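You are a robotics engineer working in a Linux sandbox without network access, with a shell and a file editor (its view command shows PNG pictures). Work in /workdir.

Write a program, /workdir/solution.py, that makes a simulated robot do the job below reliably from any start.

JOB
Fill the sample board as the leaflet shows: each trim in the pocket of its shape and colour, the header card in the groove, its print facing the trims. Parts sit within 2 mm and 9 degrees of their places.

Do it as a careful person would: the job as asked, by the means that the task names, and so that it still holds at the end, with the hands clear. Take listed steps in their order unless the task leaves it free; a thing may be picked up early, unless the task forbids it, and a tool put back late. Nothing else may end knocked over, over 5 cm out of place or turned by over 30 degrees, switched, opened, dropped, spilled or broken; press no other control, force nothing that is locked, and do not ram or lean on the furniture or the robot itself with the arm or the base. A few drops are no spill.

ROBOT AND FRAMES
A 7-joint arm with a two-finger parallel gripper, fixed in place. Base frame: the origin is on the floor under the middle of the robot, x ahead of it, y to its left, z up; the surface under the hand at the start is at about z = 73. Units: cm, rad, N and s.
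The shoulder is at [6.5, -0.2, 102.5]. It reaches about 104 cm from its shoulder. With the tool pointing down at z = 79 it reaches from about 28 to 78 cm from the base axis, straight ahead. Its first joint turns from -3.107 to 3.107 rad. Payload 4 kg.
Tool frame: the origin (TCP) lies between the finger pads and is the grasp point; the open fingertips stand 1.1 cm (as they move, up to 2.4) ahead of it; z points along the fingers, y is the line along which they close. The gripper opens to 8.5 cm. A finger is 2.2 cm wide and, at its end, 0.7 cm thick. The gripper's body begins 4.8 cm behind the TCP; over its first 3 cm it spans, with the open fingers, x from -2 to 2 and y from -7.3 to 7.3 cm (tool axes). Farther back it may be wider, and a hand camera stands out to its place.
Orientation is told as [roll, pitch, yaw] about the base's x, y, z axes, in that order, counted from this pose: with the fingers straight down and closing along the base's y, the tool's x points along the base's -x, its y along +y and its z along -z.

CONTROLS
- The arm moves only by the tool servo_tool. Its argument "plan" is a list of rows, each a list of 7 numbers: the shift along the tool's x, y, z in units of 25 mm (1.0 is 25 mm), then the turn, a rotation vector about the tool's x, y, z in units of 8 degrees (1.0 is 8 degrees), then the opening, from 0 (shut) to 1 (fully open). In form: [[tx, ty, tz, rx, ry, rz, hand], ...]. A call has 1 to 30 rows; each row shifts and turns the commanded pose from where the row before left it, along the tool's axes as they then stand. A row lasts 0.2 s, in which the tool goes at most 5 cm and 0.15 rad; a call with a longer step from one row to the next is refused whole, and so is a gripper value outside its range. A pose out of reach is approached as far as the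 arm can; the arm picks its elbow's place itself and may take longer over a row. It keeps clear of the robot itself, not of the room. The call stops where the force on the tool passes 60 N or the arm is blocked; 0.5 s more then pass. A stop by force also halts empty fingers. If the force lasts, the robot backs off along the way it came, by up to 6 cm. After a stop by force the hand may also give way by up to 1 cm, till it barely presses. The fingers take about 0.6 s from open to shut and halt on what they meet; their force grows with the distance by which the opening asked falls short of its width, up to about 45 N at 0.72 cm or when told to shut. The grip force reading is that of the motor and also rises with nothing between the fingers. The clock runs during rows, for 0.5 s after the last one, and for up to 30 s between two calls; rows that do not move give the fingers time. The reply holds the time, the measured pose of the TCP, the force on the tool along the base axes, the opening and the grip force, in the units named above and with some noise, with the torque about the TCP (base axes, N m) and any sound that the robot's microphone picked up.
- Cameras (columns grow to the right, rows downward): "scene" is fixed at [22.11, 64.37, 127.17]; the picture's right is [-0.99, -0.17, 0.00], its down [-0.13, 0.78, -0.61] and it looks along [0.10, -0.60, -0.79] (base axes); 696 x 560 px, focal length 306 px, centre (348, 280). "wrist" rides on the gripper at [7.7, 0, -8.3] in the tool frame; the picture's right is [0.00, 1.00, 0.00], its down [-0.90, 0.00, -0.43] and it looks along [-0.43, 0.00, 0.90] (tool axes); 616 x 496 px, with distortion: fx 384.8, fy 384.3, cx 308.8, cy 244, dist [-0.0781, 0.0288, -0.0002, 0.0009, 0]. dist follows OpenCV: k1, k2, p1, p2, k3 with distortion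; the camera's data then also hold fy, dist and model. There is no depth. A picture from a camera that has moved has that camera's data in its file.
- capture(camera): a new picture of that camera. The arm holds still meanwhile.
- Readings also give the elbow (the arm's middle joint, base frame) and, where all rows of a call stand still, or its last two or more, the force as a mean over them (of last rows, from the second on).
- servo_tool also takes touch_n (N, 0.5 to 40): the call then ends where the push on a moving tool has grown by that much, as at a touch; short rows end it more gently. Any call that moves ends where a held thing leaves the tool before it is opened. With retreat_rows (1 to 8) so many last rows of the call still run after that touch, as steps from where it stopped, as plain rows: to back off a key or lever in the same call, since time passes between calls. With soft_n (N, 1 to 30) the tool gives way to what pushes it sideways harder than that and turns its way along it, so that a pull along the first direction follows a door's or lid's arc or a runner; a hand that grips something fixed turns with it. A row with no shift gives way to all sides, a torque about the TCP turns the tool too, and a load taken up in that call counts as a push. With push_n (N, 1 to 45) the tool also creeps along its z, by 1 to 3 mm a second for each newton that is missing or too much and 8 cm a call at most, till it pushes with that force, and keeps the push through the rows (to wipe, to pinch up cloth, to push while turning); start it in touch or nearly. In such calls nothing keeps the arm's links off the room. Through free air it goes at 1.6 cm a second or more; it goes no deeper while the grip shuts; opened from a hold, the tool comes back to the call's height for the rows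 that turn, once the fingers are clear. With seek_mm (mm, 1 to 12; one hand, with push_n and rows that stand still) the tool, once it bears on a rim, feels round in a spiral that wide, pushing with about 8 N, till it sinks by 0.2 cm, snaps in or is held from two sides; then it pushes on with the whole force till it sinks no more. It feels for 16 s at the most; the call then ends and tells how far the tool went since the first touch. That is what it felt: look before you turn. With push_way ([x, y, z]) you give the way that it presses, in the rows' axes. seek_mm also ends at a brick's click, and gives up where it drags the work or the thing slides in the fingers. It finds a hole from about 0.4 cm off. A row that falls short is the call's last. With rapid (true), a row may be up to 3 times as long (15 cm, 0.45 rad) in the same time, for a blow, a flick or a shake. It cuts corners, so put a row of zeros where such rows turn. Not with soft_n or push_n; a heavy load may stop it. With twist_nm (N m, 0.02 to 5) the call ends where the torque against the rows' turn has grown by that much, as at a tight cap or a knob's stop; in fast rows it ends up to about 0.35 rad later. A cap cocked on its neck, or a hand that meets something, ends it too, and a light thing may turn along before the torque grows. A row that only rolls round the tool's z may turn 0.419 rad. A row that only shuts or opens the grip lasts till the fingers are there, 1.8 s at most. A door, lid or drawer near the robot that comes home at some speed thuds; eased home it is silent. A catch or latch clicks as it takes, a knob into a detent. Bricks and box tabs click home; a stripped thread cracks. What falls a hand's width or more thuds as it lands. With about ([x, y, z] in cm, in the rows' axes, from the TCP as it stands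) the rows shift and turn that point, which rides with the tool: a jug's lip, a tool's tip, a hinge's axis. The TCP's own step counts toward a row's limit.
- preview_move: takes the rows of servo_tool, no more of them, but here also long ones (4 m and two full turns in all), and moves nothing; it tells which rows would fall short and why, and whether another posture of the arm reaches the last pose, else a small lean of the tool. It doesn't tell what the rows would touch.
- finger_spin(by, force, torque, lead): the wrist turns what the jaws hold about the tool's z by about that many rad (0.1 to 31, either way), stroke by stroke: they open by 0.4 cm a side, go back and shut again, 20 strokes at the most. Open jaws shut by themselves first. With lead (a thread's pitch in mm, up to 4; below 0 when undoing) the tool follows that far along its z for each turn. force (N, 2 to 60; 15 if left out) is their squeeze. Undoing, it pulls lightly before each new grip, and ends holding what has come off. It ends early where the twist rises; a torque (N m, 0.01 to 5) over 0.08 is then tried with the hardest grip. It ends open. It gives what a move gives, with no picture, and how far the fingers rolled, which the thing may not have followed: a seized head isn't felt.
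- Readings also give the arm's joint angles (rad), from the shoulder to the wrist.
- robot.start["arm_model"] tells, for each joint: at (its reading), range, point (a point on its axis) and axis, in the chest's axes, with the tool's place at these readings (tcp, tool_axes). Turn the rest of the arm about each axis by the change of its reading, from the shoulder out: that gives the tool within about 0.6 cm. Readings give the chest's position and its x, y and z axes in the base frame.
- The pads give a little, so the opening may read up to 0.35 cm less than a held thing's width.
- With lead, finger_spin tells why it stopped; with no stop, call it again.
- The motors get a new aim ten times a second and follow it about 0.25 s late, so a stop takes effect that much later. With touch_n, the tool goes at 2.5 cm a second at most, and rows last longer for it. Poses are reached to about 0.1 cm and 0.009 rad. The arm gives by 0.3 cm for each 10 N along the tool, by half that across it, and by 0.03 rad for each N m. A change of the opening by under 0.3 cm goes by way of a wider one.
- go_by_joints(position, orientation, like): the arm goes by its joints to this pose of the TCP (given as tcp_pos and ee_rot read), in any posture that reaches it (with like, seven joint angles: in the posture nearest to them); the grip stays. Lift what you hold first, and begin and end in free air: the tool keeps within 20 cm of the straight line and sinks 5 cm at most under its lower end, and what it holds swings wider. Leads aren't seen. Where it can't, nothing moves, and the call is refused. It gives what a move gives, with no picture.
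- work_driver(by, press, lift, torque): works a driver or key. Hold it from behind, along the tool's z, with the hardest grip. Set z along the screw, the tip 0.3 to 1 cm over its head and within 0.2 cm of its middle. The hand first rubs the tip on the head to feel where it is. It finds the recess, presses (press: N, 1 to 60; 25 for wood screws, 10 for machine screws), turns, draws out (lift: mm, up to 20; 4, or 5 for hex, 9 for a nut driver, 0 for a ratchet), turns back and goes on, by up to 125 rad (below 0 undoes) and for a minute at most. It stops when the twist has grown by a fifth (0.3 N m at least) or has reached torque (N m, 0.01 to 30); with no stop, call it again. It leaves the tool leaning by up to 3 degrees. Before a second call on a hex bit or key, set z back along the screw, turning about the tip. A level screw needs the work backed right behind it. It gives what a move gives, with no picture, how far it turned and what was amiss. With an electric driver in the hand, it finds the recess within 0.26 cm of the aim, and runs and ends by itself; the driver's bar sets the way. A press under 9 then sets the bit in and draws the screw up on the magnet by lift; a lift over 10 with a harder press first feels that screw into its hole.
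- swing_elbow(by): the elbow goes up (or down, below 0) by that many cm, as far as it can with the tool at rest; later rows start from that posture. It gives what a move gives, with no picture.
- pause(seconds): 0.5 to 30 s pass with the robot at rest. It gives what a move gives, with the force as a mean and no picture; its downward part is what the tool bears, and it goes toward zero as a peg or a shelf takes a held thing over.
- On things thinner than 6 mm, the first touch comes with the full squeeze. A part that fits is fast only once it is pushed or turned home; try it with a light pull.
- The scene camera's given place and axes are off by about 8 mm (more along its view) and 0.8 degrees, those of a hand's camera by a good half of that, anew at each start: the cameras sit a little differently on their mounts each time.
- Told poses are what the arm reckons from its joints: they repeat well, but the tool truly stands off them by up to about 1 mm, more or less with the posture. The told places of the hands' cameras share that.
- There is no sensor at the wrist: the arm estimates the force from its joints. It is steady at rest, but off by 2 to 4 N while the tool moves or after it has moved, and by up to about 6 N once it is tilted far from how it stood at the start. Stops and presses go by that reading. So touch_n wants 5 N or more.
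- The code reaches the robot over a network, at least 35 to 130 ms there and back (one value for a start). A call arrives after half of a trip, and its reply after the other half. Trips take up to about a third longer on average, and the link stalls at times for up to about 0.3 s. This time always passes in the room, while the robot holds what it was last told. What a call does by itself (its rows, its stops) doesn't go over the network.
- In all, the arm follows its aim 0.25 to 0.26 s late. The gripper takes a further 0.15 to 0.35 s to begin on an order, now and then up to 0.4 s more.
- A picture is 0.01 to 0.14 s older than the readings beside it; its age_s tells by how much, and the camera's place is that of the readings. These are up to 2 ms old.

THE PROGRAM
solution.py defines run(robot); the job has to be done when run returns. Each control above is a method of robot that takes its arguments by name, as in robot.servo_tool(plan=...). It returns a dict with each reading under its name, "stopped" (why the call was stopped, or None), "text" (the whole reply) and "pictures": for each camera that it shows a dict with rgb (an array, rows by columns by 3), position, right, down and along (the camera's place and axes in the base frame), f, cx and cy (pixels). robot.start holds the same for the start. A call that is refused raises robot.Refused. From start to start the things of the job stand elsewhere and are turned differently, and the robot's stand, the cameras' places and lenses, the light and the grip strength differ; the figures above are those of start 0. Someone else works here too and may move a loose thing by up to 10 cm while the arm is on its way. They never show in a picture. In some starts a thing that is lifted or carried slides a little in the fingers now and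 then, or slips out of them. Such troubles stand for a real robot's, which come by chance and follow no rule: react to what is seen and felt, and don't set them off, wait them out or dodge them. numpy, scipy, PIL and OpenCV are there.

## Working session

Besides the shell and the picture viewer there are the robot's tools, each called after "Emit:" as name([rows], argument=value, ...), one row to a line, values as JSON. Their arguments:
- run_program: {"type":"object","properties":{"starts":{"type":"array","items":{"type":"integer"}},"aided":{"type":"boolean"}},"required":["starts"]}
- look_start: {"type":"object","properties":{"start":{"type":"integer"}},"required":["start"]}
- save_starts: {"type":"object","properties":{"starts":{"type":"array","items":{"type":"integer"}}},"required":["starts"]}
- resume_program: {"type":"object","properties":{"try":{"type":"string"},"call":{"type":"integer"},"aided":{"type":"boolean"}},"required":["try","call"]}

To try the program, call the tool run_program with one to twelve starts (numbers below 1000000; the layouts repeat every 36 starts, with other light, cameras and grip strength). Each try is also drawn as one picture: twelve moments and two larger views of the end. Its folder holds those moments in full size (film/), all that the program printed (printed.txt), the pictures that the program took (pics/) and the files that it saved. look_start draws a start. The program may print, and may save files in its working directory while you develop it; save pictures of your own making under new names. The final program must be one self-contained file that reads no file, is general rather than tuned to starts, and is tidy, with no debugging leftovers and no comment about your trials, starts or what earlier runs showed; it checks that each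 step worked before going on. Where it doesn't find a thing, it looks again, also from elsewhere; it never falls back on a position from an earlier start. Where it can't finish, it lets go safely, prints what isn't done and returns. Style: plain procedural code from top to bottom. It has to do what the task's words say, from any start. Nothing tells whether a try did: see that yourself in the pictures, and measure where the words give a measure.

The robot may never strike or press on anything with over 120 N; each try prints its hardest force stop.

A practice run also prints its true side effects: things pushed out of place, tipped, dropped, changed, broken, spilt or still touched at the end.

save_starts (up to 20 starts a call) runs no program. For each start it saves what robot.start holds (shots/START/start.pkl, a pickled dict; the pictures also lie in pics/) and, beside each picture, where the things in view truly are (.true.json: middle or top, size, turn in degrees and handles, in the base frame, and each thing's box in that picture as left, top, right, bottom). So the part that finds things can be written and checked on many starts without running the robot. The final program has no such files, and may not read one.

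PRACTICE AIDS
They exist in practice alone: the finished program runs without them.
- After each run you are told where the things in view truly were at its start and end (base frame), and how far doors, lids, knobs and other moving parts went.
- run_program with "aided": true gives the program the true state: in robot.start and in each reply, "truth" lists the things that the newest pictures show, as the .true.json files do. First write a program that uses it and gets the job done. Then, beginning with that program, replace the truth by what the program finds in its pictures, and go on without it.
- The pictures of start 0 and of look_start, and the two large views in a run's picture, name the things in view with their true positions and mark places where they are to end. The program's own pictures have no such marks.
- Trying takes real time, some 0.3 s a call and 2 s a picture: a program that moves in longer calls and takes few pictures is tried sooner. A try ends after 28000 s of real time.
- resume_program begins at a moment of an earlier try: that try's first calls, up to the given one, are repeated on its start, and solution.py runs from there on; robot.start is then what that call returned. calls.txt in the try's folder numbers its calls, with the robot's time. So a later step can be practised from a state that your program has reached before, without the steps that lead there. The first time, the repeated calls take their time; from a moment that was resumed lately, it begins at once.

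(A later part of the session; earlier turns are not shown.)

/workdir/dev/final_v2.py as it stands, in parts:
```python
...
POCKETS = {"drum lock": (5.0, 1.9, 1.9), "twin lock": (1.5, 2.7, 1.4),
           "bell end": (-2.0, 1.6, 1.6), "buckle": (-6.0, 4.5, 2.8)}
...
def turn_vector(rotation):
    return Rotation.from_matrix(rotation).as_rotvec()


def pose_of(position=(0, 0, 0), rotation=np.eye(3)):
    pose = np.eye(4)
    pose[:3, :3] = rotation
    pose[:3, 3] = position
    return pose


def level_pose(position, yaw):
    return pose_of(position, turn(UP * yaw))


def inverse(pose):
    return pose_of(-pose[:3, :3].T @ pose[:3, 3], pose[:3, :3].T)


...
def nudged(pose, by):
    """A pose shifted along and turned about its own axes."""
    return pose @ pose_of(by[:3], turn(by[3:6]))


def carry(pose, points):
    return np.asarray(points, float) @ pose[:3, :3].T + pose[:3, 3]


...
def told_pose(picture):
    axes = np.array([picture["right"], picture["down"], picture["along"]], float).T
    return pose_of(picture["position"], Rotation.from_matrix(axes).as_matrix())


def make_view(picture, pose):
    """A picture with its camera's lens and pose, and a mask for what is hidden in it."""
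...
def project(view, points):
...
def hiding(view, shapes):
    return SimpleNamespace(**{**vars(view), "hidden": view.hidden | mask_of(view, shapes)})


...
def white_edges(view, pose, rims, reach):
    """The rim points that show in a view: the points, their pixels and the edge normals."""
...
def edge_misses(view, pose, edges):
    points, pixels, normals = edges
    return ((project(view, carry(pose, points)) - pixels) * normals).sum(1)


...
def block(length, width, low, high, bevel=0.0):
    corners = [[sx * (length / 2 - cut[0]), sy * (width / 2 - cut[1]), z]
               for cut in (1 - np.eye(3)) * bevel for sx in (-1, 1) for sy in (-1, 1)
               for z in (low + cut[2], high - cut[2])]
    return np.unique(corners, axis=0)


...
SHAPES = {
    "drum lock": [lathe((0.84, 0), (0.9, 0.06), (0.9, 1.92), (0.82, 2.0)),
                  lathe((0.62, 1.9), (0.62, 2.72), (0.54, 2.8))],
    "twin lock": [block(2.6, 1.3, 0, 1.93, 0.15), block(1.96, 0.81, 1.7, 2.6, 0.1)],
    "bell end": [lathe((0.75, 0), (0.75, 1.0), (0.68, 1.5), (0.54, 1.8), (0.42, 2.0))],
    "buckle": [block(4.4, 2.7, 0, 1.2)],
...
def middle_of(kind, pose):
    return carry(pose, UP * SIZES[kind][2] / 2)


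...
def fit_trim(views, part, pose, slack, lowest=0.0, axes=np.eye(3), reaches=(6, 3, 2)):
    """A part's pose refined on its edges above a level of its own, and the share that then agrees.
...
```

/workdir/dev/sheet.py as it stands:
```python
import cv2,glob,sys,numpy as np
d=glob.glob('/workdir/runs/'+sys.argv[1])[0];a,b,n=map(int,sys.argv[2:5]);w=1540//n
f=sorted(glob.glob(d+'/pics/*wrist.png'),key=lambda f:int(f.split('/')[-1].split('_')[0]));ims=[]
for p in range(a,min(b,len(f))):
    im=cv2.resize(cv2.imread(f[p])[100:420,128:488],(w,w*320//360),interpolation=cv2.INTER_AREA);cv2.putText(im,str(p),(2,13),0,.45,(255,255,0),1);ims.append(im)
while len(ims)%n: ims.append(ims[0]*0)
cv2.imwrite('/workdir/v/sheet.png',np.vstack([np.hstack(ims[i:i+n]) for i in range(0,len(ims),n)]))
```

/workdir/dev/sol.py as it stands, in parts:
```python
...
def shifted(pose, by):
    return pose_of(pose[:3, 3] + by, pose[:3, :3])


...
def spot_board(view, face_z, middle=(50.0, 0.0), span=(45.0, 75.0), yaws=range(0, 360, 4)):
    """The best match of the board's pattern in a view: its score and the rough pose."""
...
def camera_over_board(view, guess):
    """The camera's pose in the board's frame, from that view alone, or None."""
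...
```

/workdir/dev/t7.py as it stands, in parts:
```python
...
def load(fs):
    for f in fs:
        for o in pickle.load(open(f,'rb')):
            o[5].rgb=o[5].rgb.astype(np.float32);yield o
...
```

View /workdir/v/ends.png

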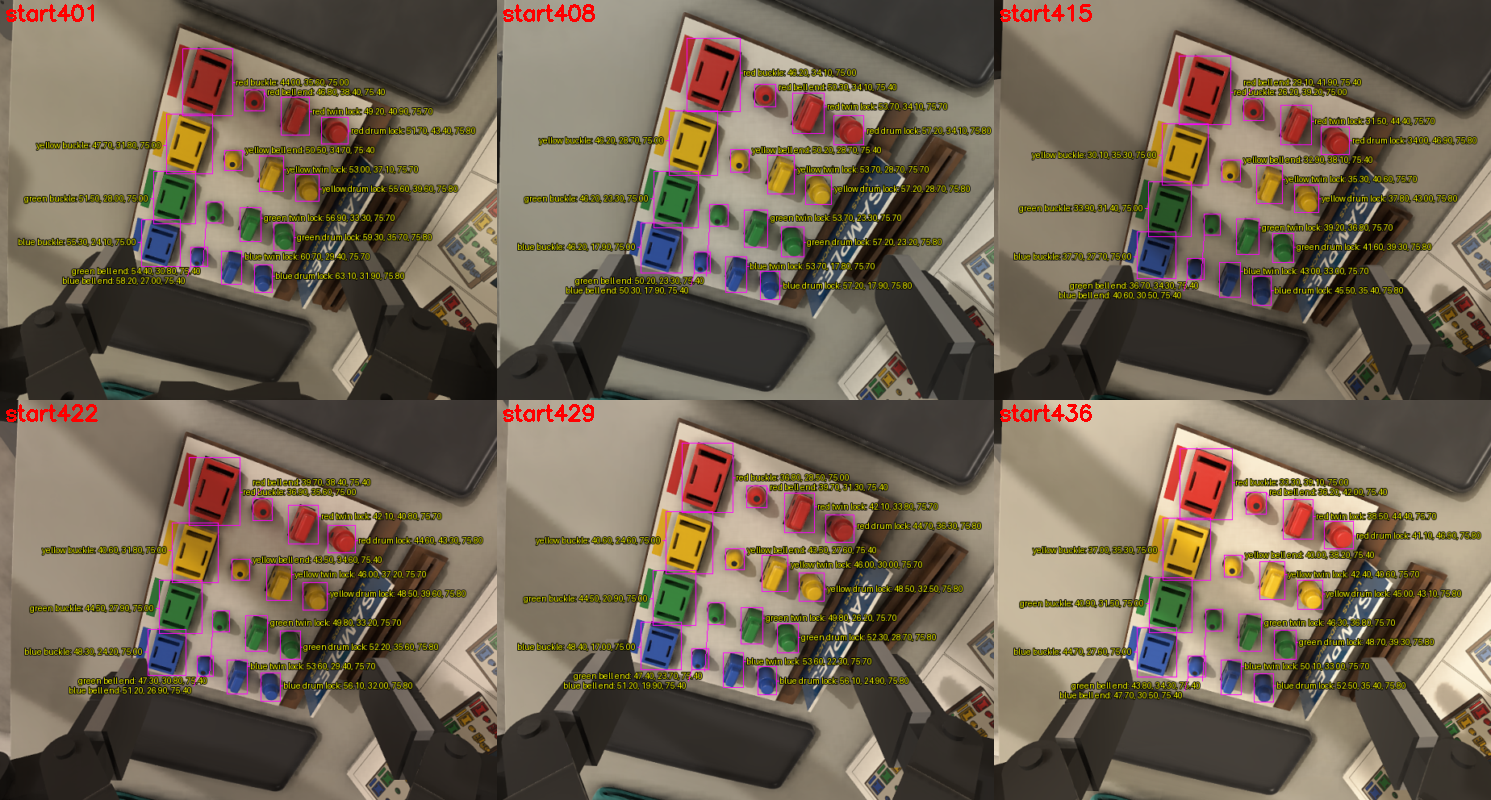

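```bash
cd /workdir/dev && ls ../runs/034_start401/pics | tail -6 && cat ../runs/034_start401/pics/$(ls ../runs/034_start401/pics | grep json | tail -1) && cat > measure.py <<'EOF'
import sys,glob,json,cv2,numpy as np
sys.path.insert(0,'/workdir/dev')
import final_v2 as S
E={30:"29.8 35.6 33.6 31.7 37.4 28.0 41.2 24.2 32.6 38.4 36.5 34.6 40.3 30.8 44.1 27.0 35.1 40.9 38.9 37.1 42.8 33.2 46.5 29.4 37.5 43.4 41.4 39.5 45.2 35.7 49.0 31.9",
31:"29.8 42.7 33.6 38.8 37.5 35.0 41.2 31.2 32.6 45.5 36.4 41.7 40.2 37.8 44.1 34.0 35.0 48.0 38.9 44.2 42.8 40.4 46.6 36.5 37.6 50.4 41.3 46.6 45.2 42.8 49.0 39.0",
32:"40.3 39.1 44.2 35.3 48.0 31.5 51.8 27.7 43.2 41.9 47.0 38.1 50.9 34.3 54.7 30.4 45.7 44.4 49.4 40.6 53.3 36.8 57.2 33.0 48.2 46.9 52.0 43.1 55.8 39.3 59.6 35.4",
33:"36.8 28.5 40.7 24.7 44.4 20.9 48.3 17.1 39.7 31.3 43.5 27.6 47.3 23.7 51.2 19.9 42.2 33.8 46.0 30.0 49.8 26.1 53.6 22.4 44.7 36.3 48.4 32.5 52.2 28.6 56.1 24.9",
34:"43.9 28.5 47.7 24.7 51.6 20.9 55.3 17.1 46.8 31.3 50.6 27.6 54.4 23.7 58.2 19.9 49.2 33.8 53.0 30.0 56.9 26.2 60.7 22.4 51.6 36.3 55.4 32.5 59.4 28.6 63.1 24.9",
35:"41.2 4.1 41.2 -1.3 41.2 -6.8 41.2 -12.1 45.2 4.1 45.2 -1.3 45.3 -6.7 45.2 -12.1 48.7 4.1 48.7 -1.3 48.7 -6.7 48.7 -12.2 52.2 4.1 52.2 -1.3 52.2 -6.7 52.2 -12.1",
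401:"44.0 35.6 47.7 31.8 51.5 28.0 55.3 24.1 46.8 38.4 50.5 34.7 54.4 30.8 58.2 27.0 49.2 40.9 53.0 37.1 56.9 33.3 60.7 29.4 51.7 43.4 55.6 39.6 59.3 35.7 63.1 31.9",
408:"46.2 34.1 46.2 28.7 46.2 23.3 46.2 17.9 50.3 34.1 50.2 28.7 50.2 23.3 50.3 17.9 53.7 34.1 53.7 28.7 53.7 23.3 53.7 17.8 57.2 34.1 57.2 28.7 57.2 23.2 57.2 17.9",
415:"26.2 39.2 30.1 35.3 33.9 31.4 37.7 27.7 29.1 41.9 32.9 38.1 36.7 34.3 40.6 30.5 31.5 44.4 35.3 40.6 39.2 36.8 43.0 33.0 34.0 46.9 37.8 43.0 41.6 39.3 45.5 35.4",
422:"36.9 35.6 40.6 31.8 44.5 27.9 48.3 24.2 39.7 38.4 43.5 34.6 47.3 30.8 51.2 26.9 42.1 40.8 46.0 37.2 49.8 33.2 53.6 29.4 44.6 43.3 48.5 39.6 52.2 35.6 56.1 32.0",
429:"36.8 28.5 40.6 24.6 44.5 20.9 48.4 17.0 39.7 31.3 43.5 27.6 47.4 23.7 51.2 19.9 42.1 33.8 46.0 30.0 49.8 26.2 53.6 22.3 44.7 36.3 48.5 32.5 52.3 28.7 56.1 24.9",
436:"33.3 39.1 37.0 35.3 40.9 31.5 44.7 27.6 36.2 42.0 40.0 38.2 43.8 34.3 47.7 30.5 38.5 44.4 42.4 40.6 46.3 36.8 50.1 33.0 41.1 46.9 45.0 43.1 48.7 39.3 52.5 35.4"}
kinds=("buckle","bell end","twin lock","drum lock")
G=np.array([(x,S.POCKETS[k][0]) for k in kinds for x in S.COLUMN_X])
ims=[]
for s,t in E.items():
    P=np.array(t.split(),float).reshape(-1,2)
    g,p=(G-G.mean(0))@[1,1j],(P-P.mean(0))@[1,1j]
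    a=np.angle((p*g.conj()).sum()); res=abs(p-g*np.exp(1j*a))
    o=P.mean(0)@[1,1j]-G.mean(0)@[1,1j]*np.exp(1j*a)
    board=S.level_pose((o.real,o.imag,74.8),a)
    d=glob.glob('/workdir/runs/03[34]_start%d'%s)[0]
    f=sorted(glob.glob(d+'/pics/*wrist.png'),key=lambda f:int(f.split('/')[-1].split('_')[0]))
    place=board@S.pose_of((0,S.GROOVE_Y,-0.4))
    hide=[np.maximum(S.carry(board@S.pose_of((x,S.POCKETS[k][0],-0.4)),np.vstack(S.SHAPES[k])),(-1e9,-1e9,75)) for k in kinds for x in S.COLUMN_X]
    views=[]
    for q in f[-3:]:
        pic=json.load(open(q[:-4]+'.json'));pic['rgb']=cv2.imread(q)[...,::-1]
        v=S.make_view(pic,S.told_pose(pic))
        b=board
        for reach in (14,8,4,3,2):
            e=S.white_edges(S.hiding(v,[S.carry(b@S.inverse(board),h) for h in hide]),b,S.BOARD_RIMS,reach)
            w=np.array([1,1,1,60,60,60])*(1 if reach>4 else .3)
            c=S.least_squares(lambda x:np.r_[S.edge_misses(v,S.nudged(b,x),e)+x[6],x[:6]*w],np.zeros(7),loss='cauchy',f_scale=reach/5).x
            b=S.nudged(b,c)
        v.pose=board@S.inverse(b)@v.pose; views.append(v)
    vs=[S.hiding(v,[S.carry(place,S.block(16,.6,-.5,1.2))]+hide) for v in views]
    pose,share=S.fit_trim(vs,S.SimpleNamespace(kind='card',colour='header'),place,(.5,.5,.5,.05,.05,.05),axes=place[:3,:3],reaches=(8,4,2))
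    off=(S.middle_of('card',pose)-S.middle_of('card',place))@place[:3,:3]
    print(s,'board yaw %.1f'%np.degrees(a),'trim max miss mm %.1f'%(10*res.max()),'card off mm',np.round(off*10,1),'deg',np.round(np.degrees(S.turn_vector(place[:3,:3].T@pose[:3,:3])),1),'share %.2f'%share)
    im=cv2.imread(f[-3]);c=S.project(views[0],S.carry(place,[(-7,-.15,1),(7,-.15,1),(7,-.15,5.5),(-7,-.15,5.5)]))
    for u in c: cv2.circle(im,tuple(np.round(u*16).astype(int)),24,(0,0,255),-1,cv2.LINE_AA,4)
    m=c.mean(0).astype(int);im=cv2.resize(im[max(m[1]-80,0):max(m[1]-80,0)+180,m[0]-170:m[0]+170],None,fx=1.5,fy=1.5);cv2.putText(im,str(s),(5,20),0,.7,(0,0,255),2);ims.append(im)
cv2.imwrite('/workdir/v/cards.png',np.vstack([np.hstack(ims[i:i+3]) for i in range(0,12,3)]))
EOF
python measure.py
```

```text
369_wrist.json
369_wrist.png
372_wrist.json
372_wrist.png
377_wrist.json
377_wrist.png
{"position": [43.14, 39.17, 99.9], "right": [0.4265, 0.9044, 0.0], "down": [0.8173, -0.3853, 0.4283], "along": [0.3875, -0.1828, -0.9036], "f": 384.8, "cx": 308.8, "cy": 244.0, "fy": 384.3, "dist": [-0.0781, 0.0288, -0.0002, 0.0009, 0], "model": "radial", "age_s": 0.019}30 board yaw -45.0 trim max miss mm 0.9 card off mm [-0.2 -0.1 -0.4] deg [-0.4  0.2  0.1] share 0.85
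31 board yaw -44.9 trim max miss mm 1.0 card off mm [-0.1 -0.2 -0.8] deg [-0.5  0.   0.1] share 0.89
32 board yaw -45.0 trim max miss mm 1.0 card off mm [-0.6 -0.7 -0.7] deg [-1.3  0.3  0.1] share 0.84
33 board yaw -45.0 trim max miss mm 0.9 card off mm [ 0.4 -0.6 -2.5] deg [-4.5  0.4  0.3] share 0.90
34 board yaw -44.9 trim max miss mm 1.1 card off mm [-1.5  0.9 -5.5] deg [-5.   3.6  2.4] share 0.72
35 board yaw -90.0 trim max miss mm 0.9 card off mm [ 0.1 -0.1 -0.6] deg [-0.3  0.1  0. ] share 0.81
401 board yaw -45.2 trim max miss mm 1.0 card off mm [ 1.3 -0.4 -0.5] deg [-0.7 -0.3 -0.1] share 0.78
408 board yaw -90.0 trim max miss mm 1.0 card off mm [-0.  -0.4 -3.4] deg [-4.5 -0.   0. ] share 0.96
415 board yaw -44.9 trim max miss mm 1.1 card off mm [ 1.2 -0.7 -0.3] deg [-0.9  0.1 -0. ] share 0.89
422 board yaw -45.0 trim max miss mm 1.4 card off mm [-0.3 -0.7 -0.4] deg [-0.7  0.  -0.2] share 0.79
429 board yaw -44.9 trim max miss mm 1.2 card off mm [-0.2 -1.2 -1.3] deg [-4.2  0.6  0.3] share 0.82
436 board yaw -45.0 trim max miss mm 1.2 card off mm [-0.4 -0.1  1.7] deg [-1.4  2.3 -0.4] share 0.65
```

View /workdir/v/cards.png

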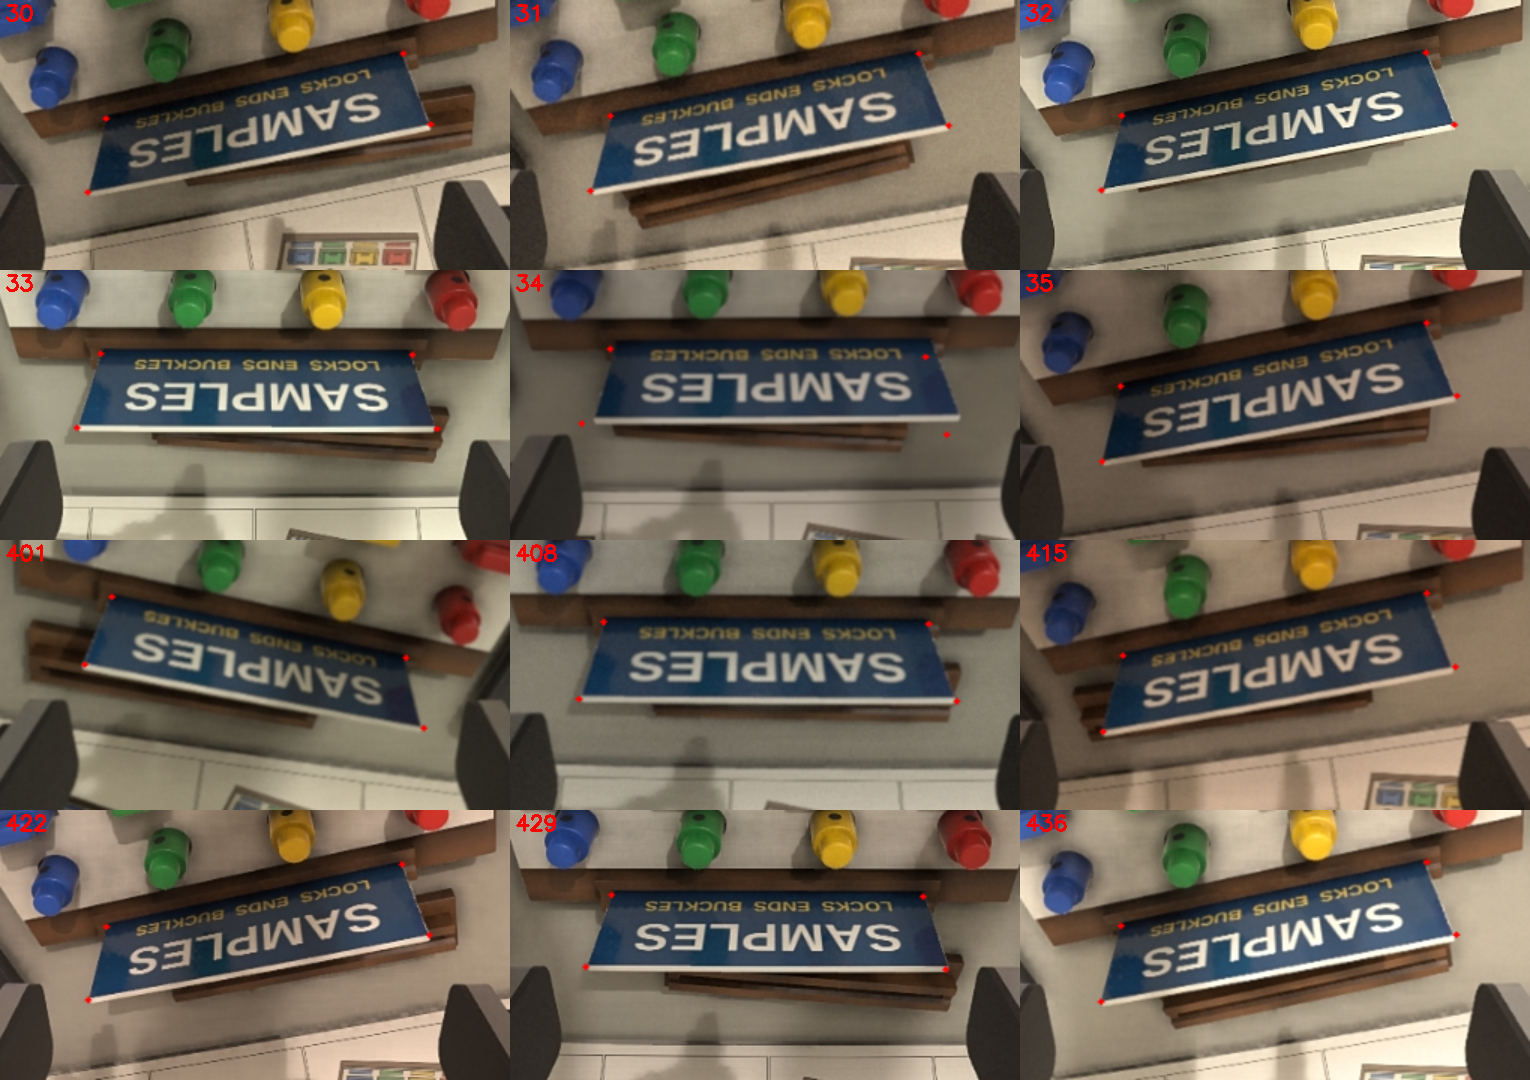

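```bash
cd /workdir/dev && python - <<'EOF'
t=open('measure.py').read()
a=t.index("    views=[]\n");b=t.index("    vs=[S.hiding")
new='''    views=[]
    for q in f[-3:]+f[1:6]:
        pic=json.load(open(q[:-4]+'.json'));pic['rgb']=cv2.imread(q)[...,::-1]
        v=S.make_view(pic,S.told_pose(pic));v.told=v.pose;views.append(v)
    def apply(x):
        for v in views: v.pose=S.shifted(S.nudged(v.told,x[:6]),x[6:9])
    pairs=[]
    for v in views[3:]:
        gs=S.spot_board(v,74.8,board[:2,3],(26,26),range(round(np.degrees(a))-8,round(np.degrees(a))+9,4))[1]
        cam=S.camera_over_board(v,gs)
        if cam is not None: pairs.append((v,board@cam))
    def m0(x):
        apply(x);return np.concatenate([np.r_[(S.inverse(v.pose)@c)[:3,3],30*S.turn_vector((S.inverse(v.pose)@c)[:3,:3])] for v,c in pairs]+[x[6:9]])
    c=np.r_[S.least_squares(m0,np.zeros(9)).x,0];apply(c)
    for reach in (4,3,2):
        es=[S.white_edges(S.hiding(v,hide if i<3 else []),board,S.BOARD_RIMS,reach) for i,v in enumerate(views)]
        def m1(x):
            apply(x);return np.concatenate([S.edge_misses(v,board,e)+x[9] for v,e in zip(views,es)])
        c=S.least_squares(m1,c,loss='cauchy',f_scale=reach/5).x;apply(c)
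    views=views[:3]
    for v,e in zip(views,es):
        x=S.least_squares(lambda x:np.r_[S.edge_misses(v,S.shifted(board,x),e)+c[9],x*5],np.zeros(3),loss='cauchy',f_scale=.5).x
        v.pose=S.shifted(v.pose,-x)
'''
t=t[:a]+new+t[b:]
t=t.replace("(.5,.5,.5,.05,.05,.05)","(.5,.5,.5,.005,.05,.05)")
open('measure.py','w').write(t)
EOF
python measure.py
```

```text
30 board yaw -45.0 trim max miss mm 0.9 card off mm [-0.3  0.1 -0.4] deg [0. 0. 0.] share 0.85
31 board yaw -44.9 trim max miss mm 1.0 card off mm [-0.1 -0.2 -0.3] deg [ 0.1 -0.1  0. ] share 0.89
32 board yaw -45.0 trim max miss mm 1.0 card off mm [-0.7 -0.4 -0.2] deg [0.  0.4 0. ] share 0.84
33 board yaw -45.0 trim max miss mm 0.9 card off mm [0.5 0.  0. ] deg [-0.1  0.2  0.1] share 0.89
34 board yaw -44.9 trim max miss mm 1.1 card off mm [-0.3 -0.2  0.2] deg [0.1 0.1 0.2] share 0.90
35 board yaw -90.0 trim max miss mm 0.9 card off mm [ 0.2 -0.  -0.2] deg [ 0.1  0.  -0. ] share 0.82
401 board yaw -45.2 trim max miss mm 1.0 card off mm [ 1.3 -0.2 -0.4] deg [-0.  -0.2 -0.1] share 0.77
408 board yaw -90.0 trim max miss mm 1.0 card off mm [ 0.1  0.  -0. ] deg [0. 0. 0.] share 0.95
415 board yaw -44.9 trim max miss mm 1.1 card off mm [ 1.1 -0.8  0.3] deg [-0.   0.  -0.1] share 0.90
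422 board yaw -45.0 trim max miss mm 1.4 card off mm [-0.3 -0.3 -0.4] deg [-0.   0.  -0.2] share 0.80
429 board yaw -44.9 trim max miss mm 1.2 card off mm [ 0.  -0.   0.4] deg [-0.1  0.1  0.1] share 0.81
436 board yaw -45.0 trim max miss mm 1.2 card off mm [-0.4  0.2  2. ] deg [-0.   2.3 -0.4] share 0.67
```

View /workdir/v/cards.png

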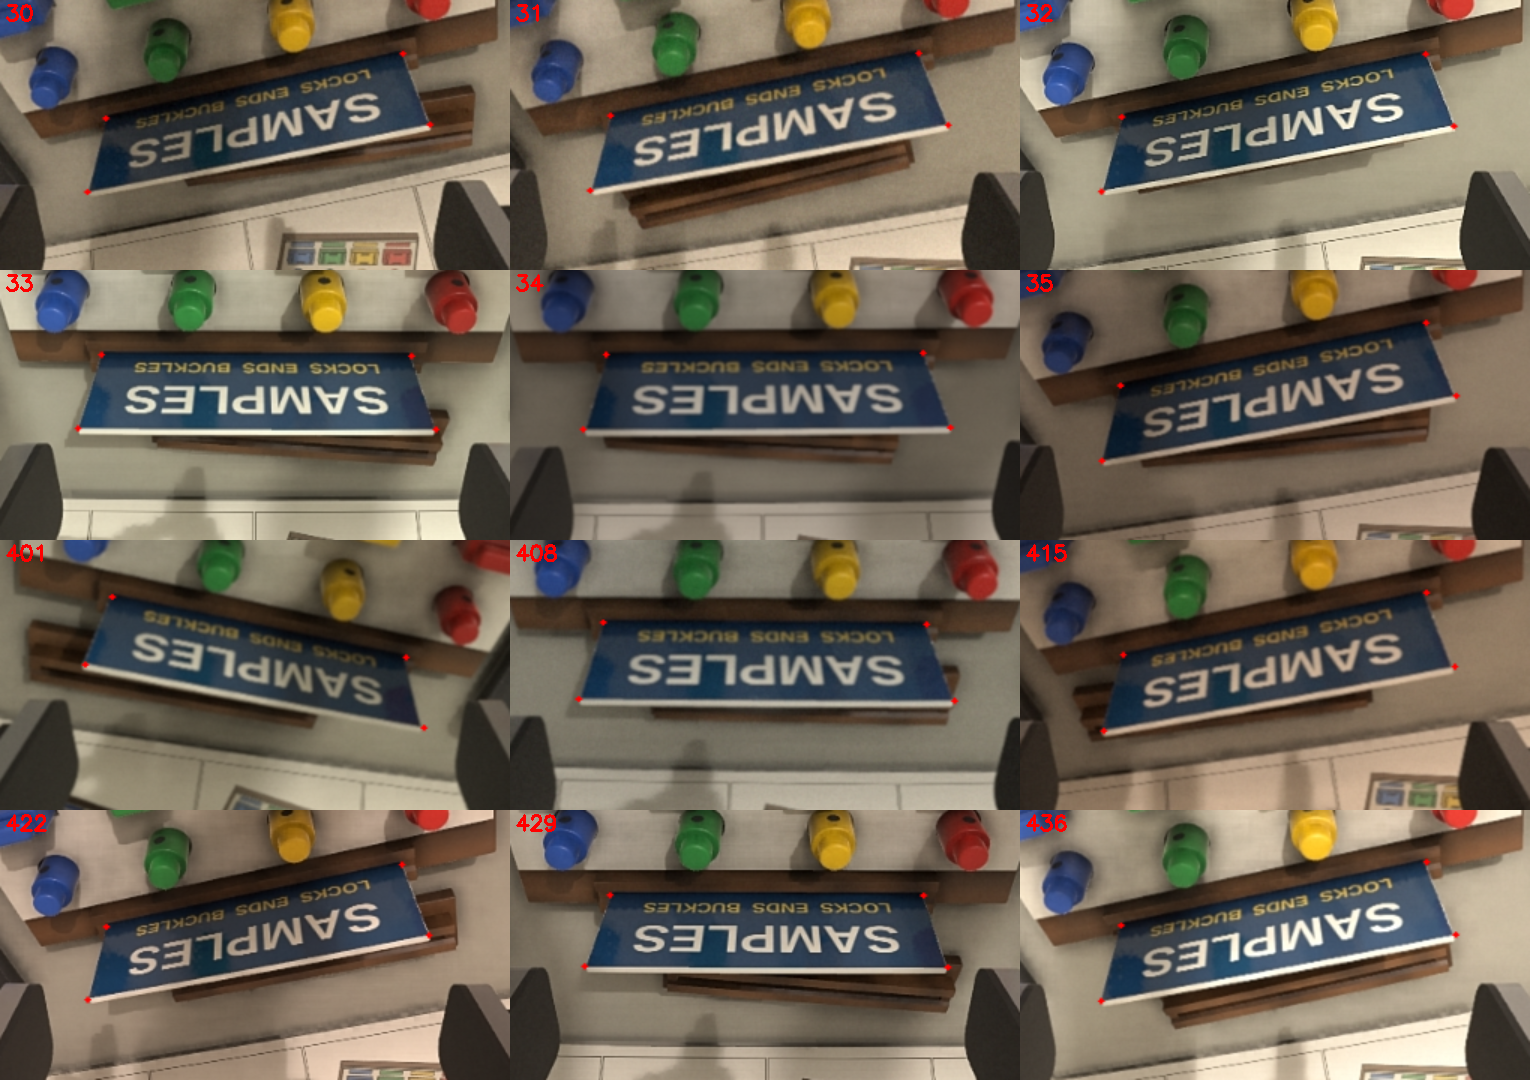

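```bash
cd /workdir/dev && cat >> measure.py <<'EOF'
rows=[]
for v,q in zip(views,f[-3:]):
    im=cv2.imread(q);row=[]
    for x in (-7,7):
        pts=[(x,-.15,5.5),(x,.15,5.5),(x*.75,-.15,5.5),(x,-.15,3.5)]
        c=S.project(v,S.carry(place,pts));m=c[0].astype(int)-30
        crop=cv2.resize(im[m[1]:m[1]+60,m[0]:m[0]+60],None,fx=8,fy=8,interpolation=cv2.INTER_CUBIC)
        for P,col in ((place,(0,0,255)),(pose,(0,255,0))):
            for u in S.project(v,S.carry(P,pts)): cv2.circle(crop,tuple(np.round((u-m+.5)*8).astype(int)),3,col,-1)
        row.append(crop)
    rows.append(np.vstack(row))
cv2.imwrite('/workdir/v/card436.png',np.hstack(rows))
EOF
python measure.py | tail -1
```

```text
436 board yaw -45.0 trim max miss mm 1.2 card off mm [-0.4  0.2  2. ] deg [-0.   2.3 -0.4] share 0.67
```

View /workdir/v/card436.png

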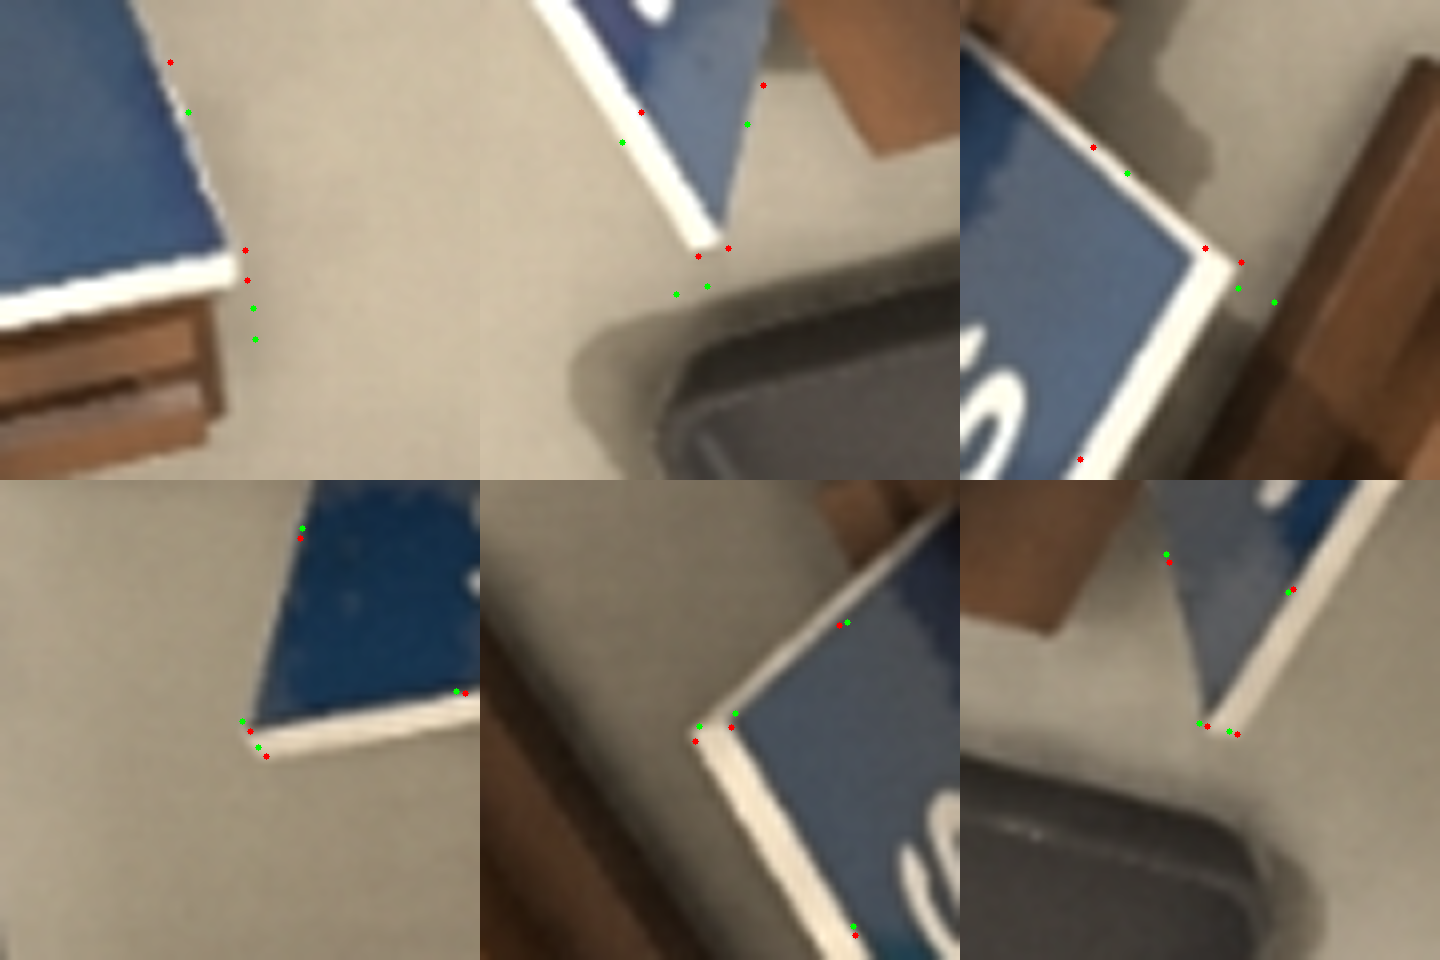

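```bash
cd /workdir/dev && for r in 033_start30 033_start31 033_start34 033_start35 034_start401 034_start408 034_start415 034_start422 034_start436; do python sheet.py $r 16 200 12; cp ../v/sheet.png ../v/sheet_$r.png; done; python sheet.py 033_start32 74 200 12; cp ../v/sheet.png ../v/sheet_32b.png
```

```text
(no output)
```

View /workdir/v/sheet_033_start35.png

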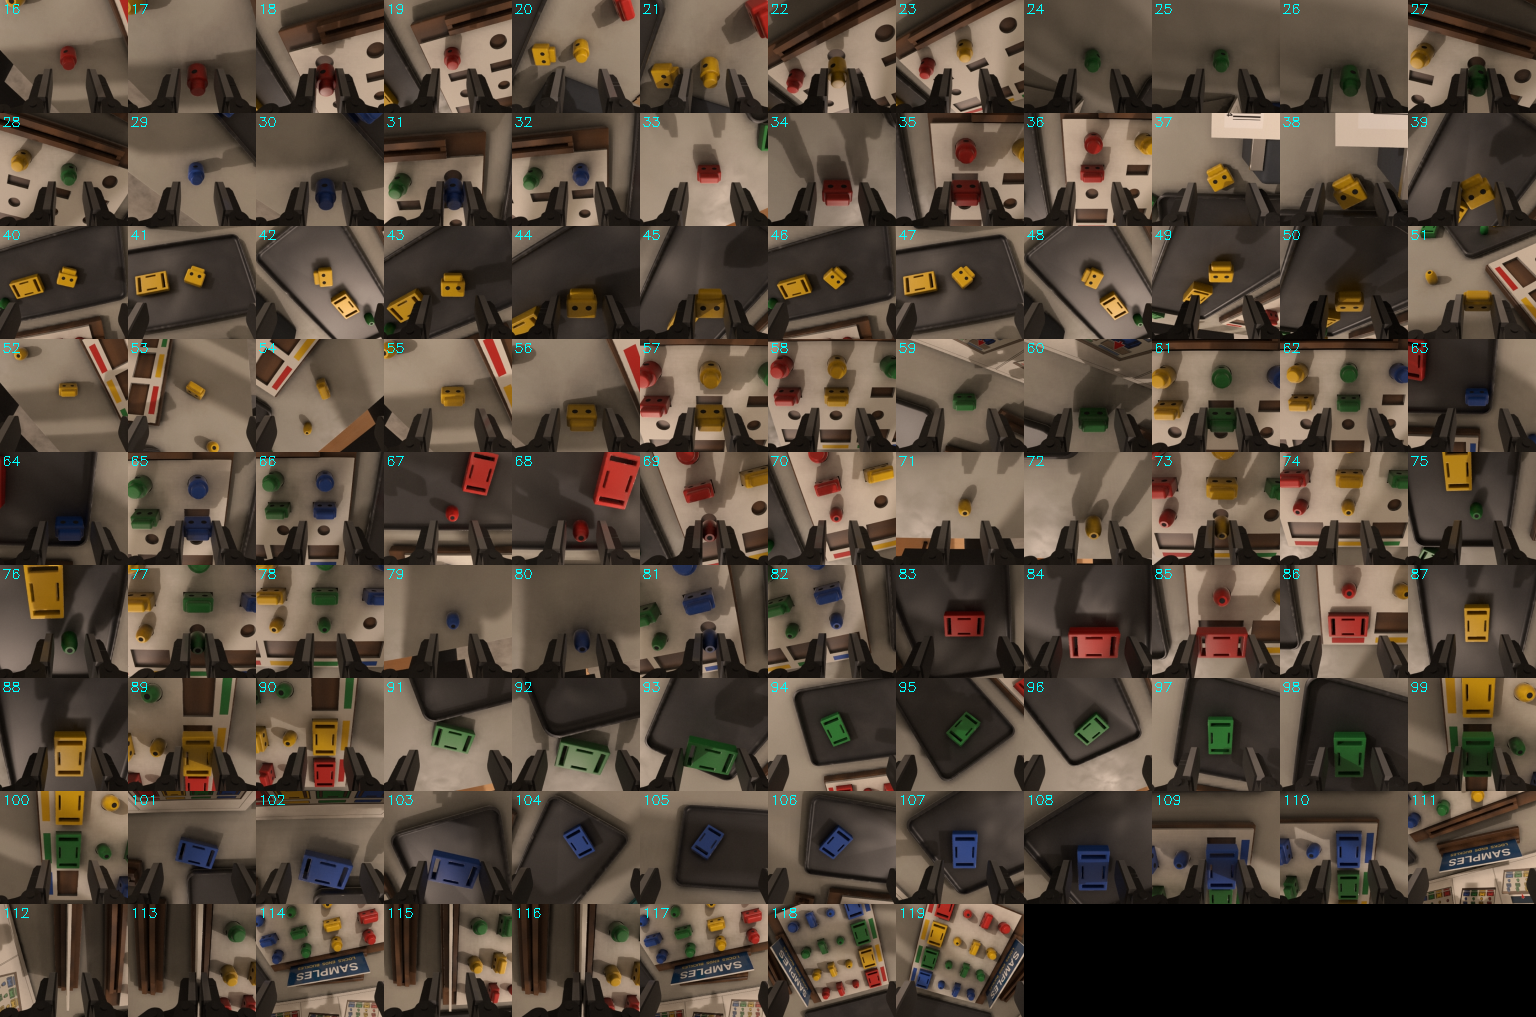

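View /workdir/v/sheet_32b.png

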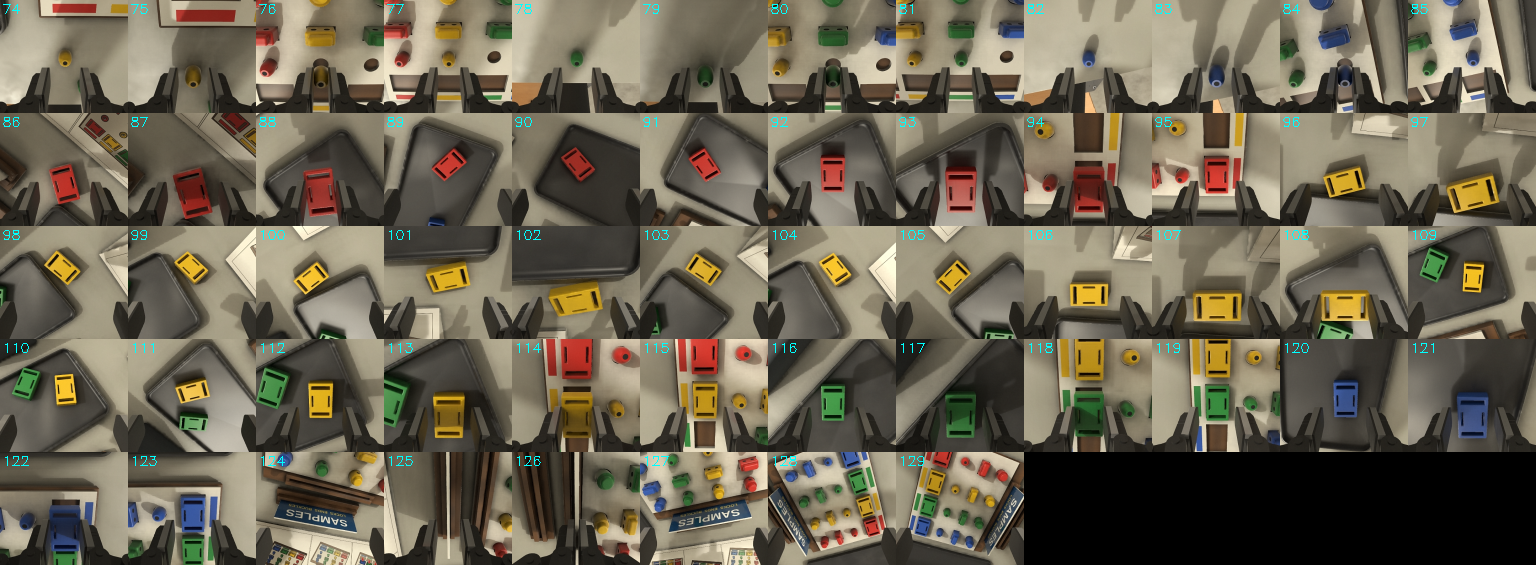

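View /workdir/v/sheet_034_start408.png

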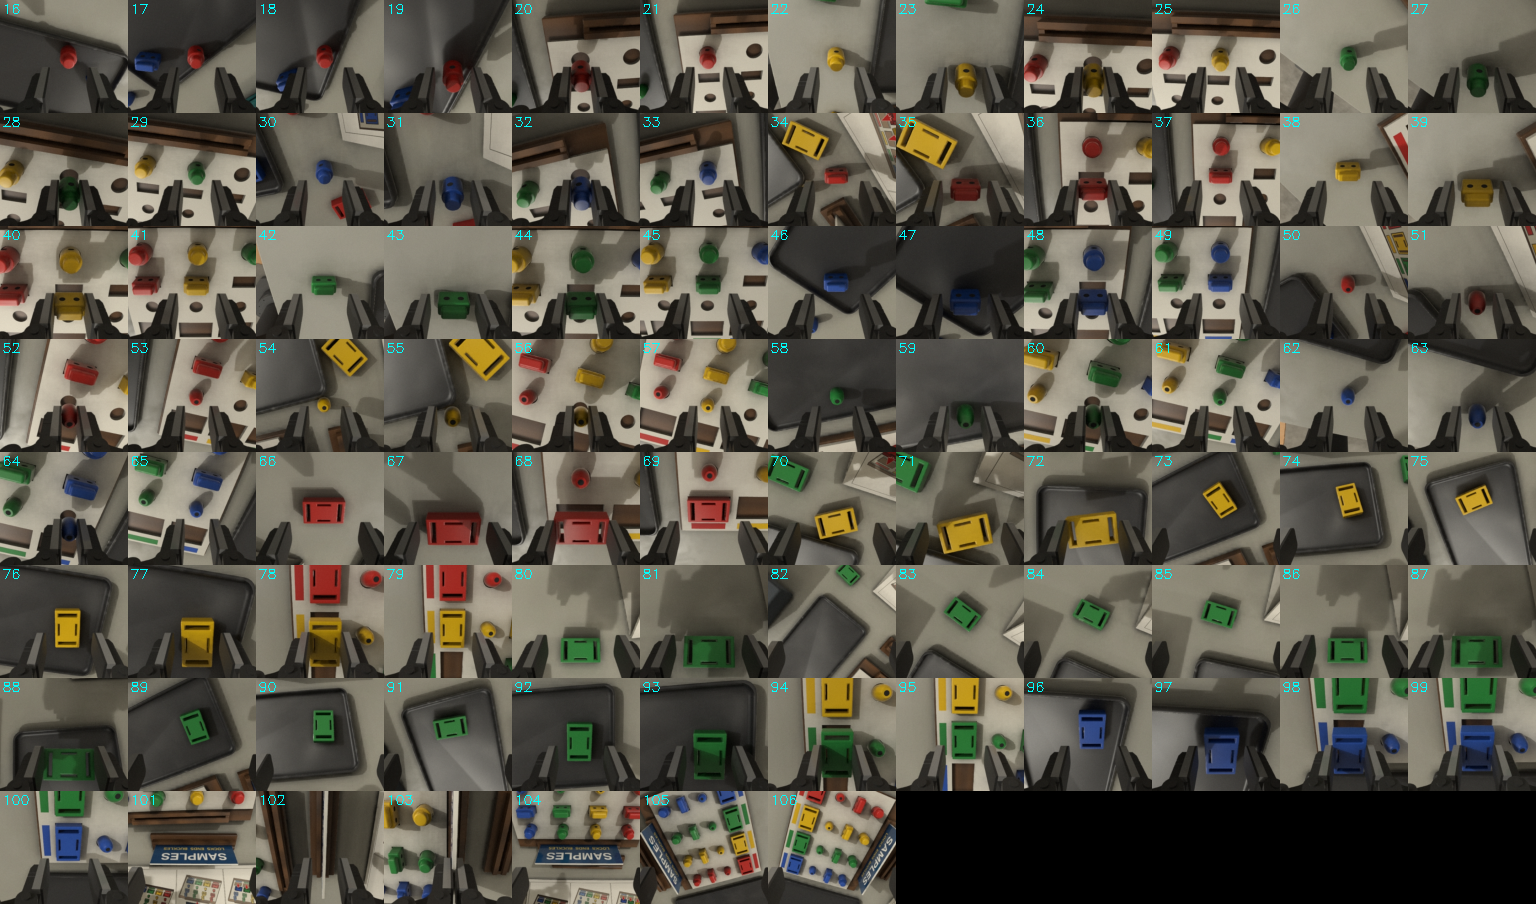

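View /workdir/v/sheet_034_start422.png

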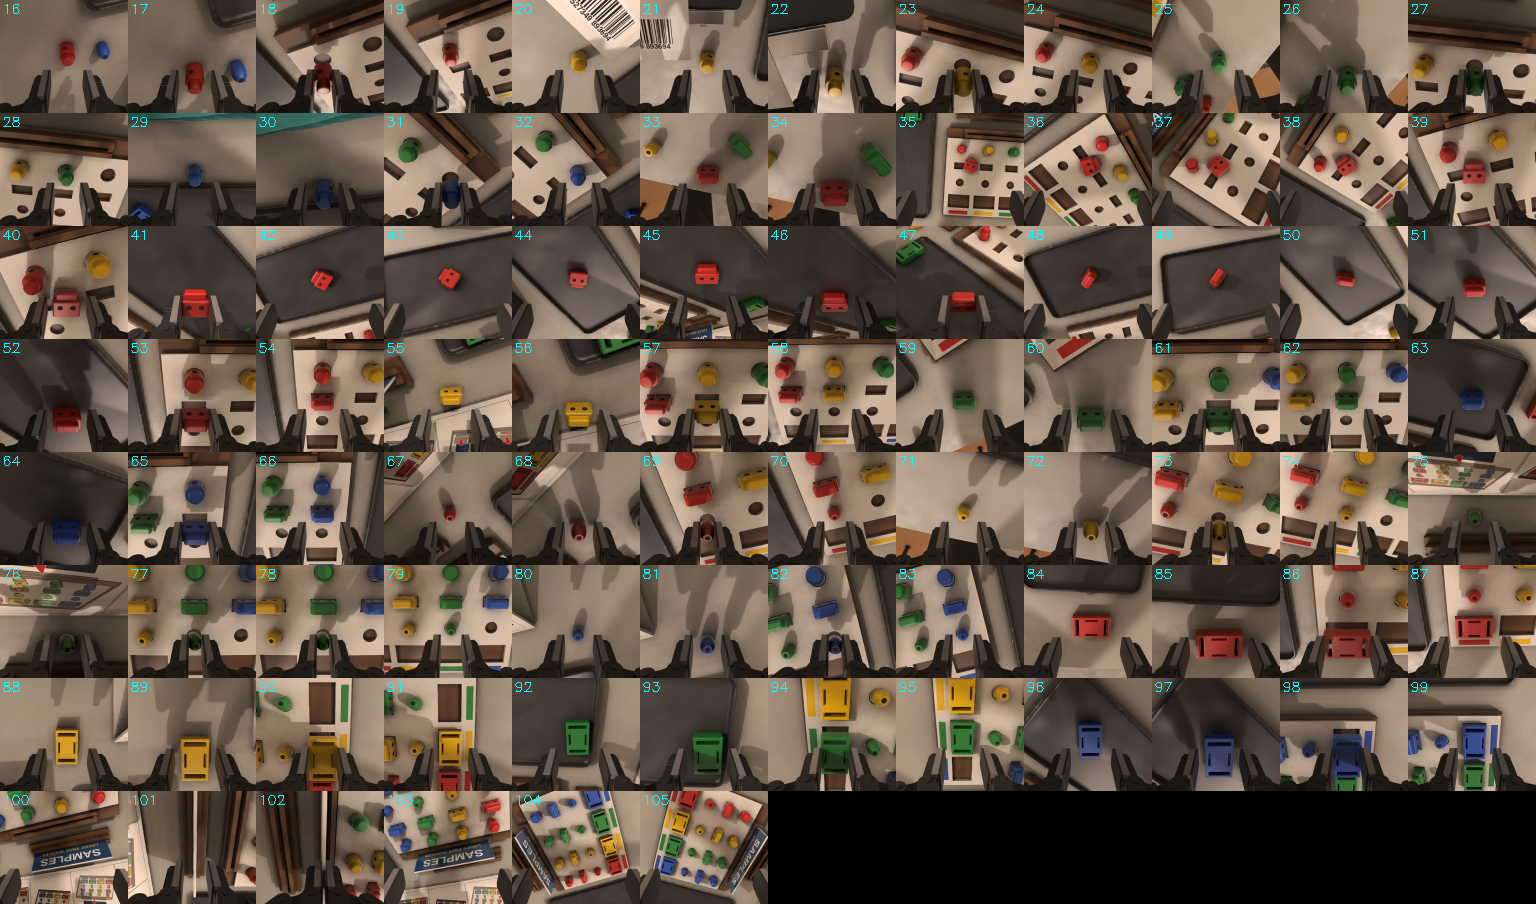

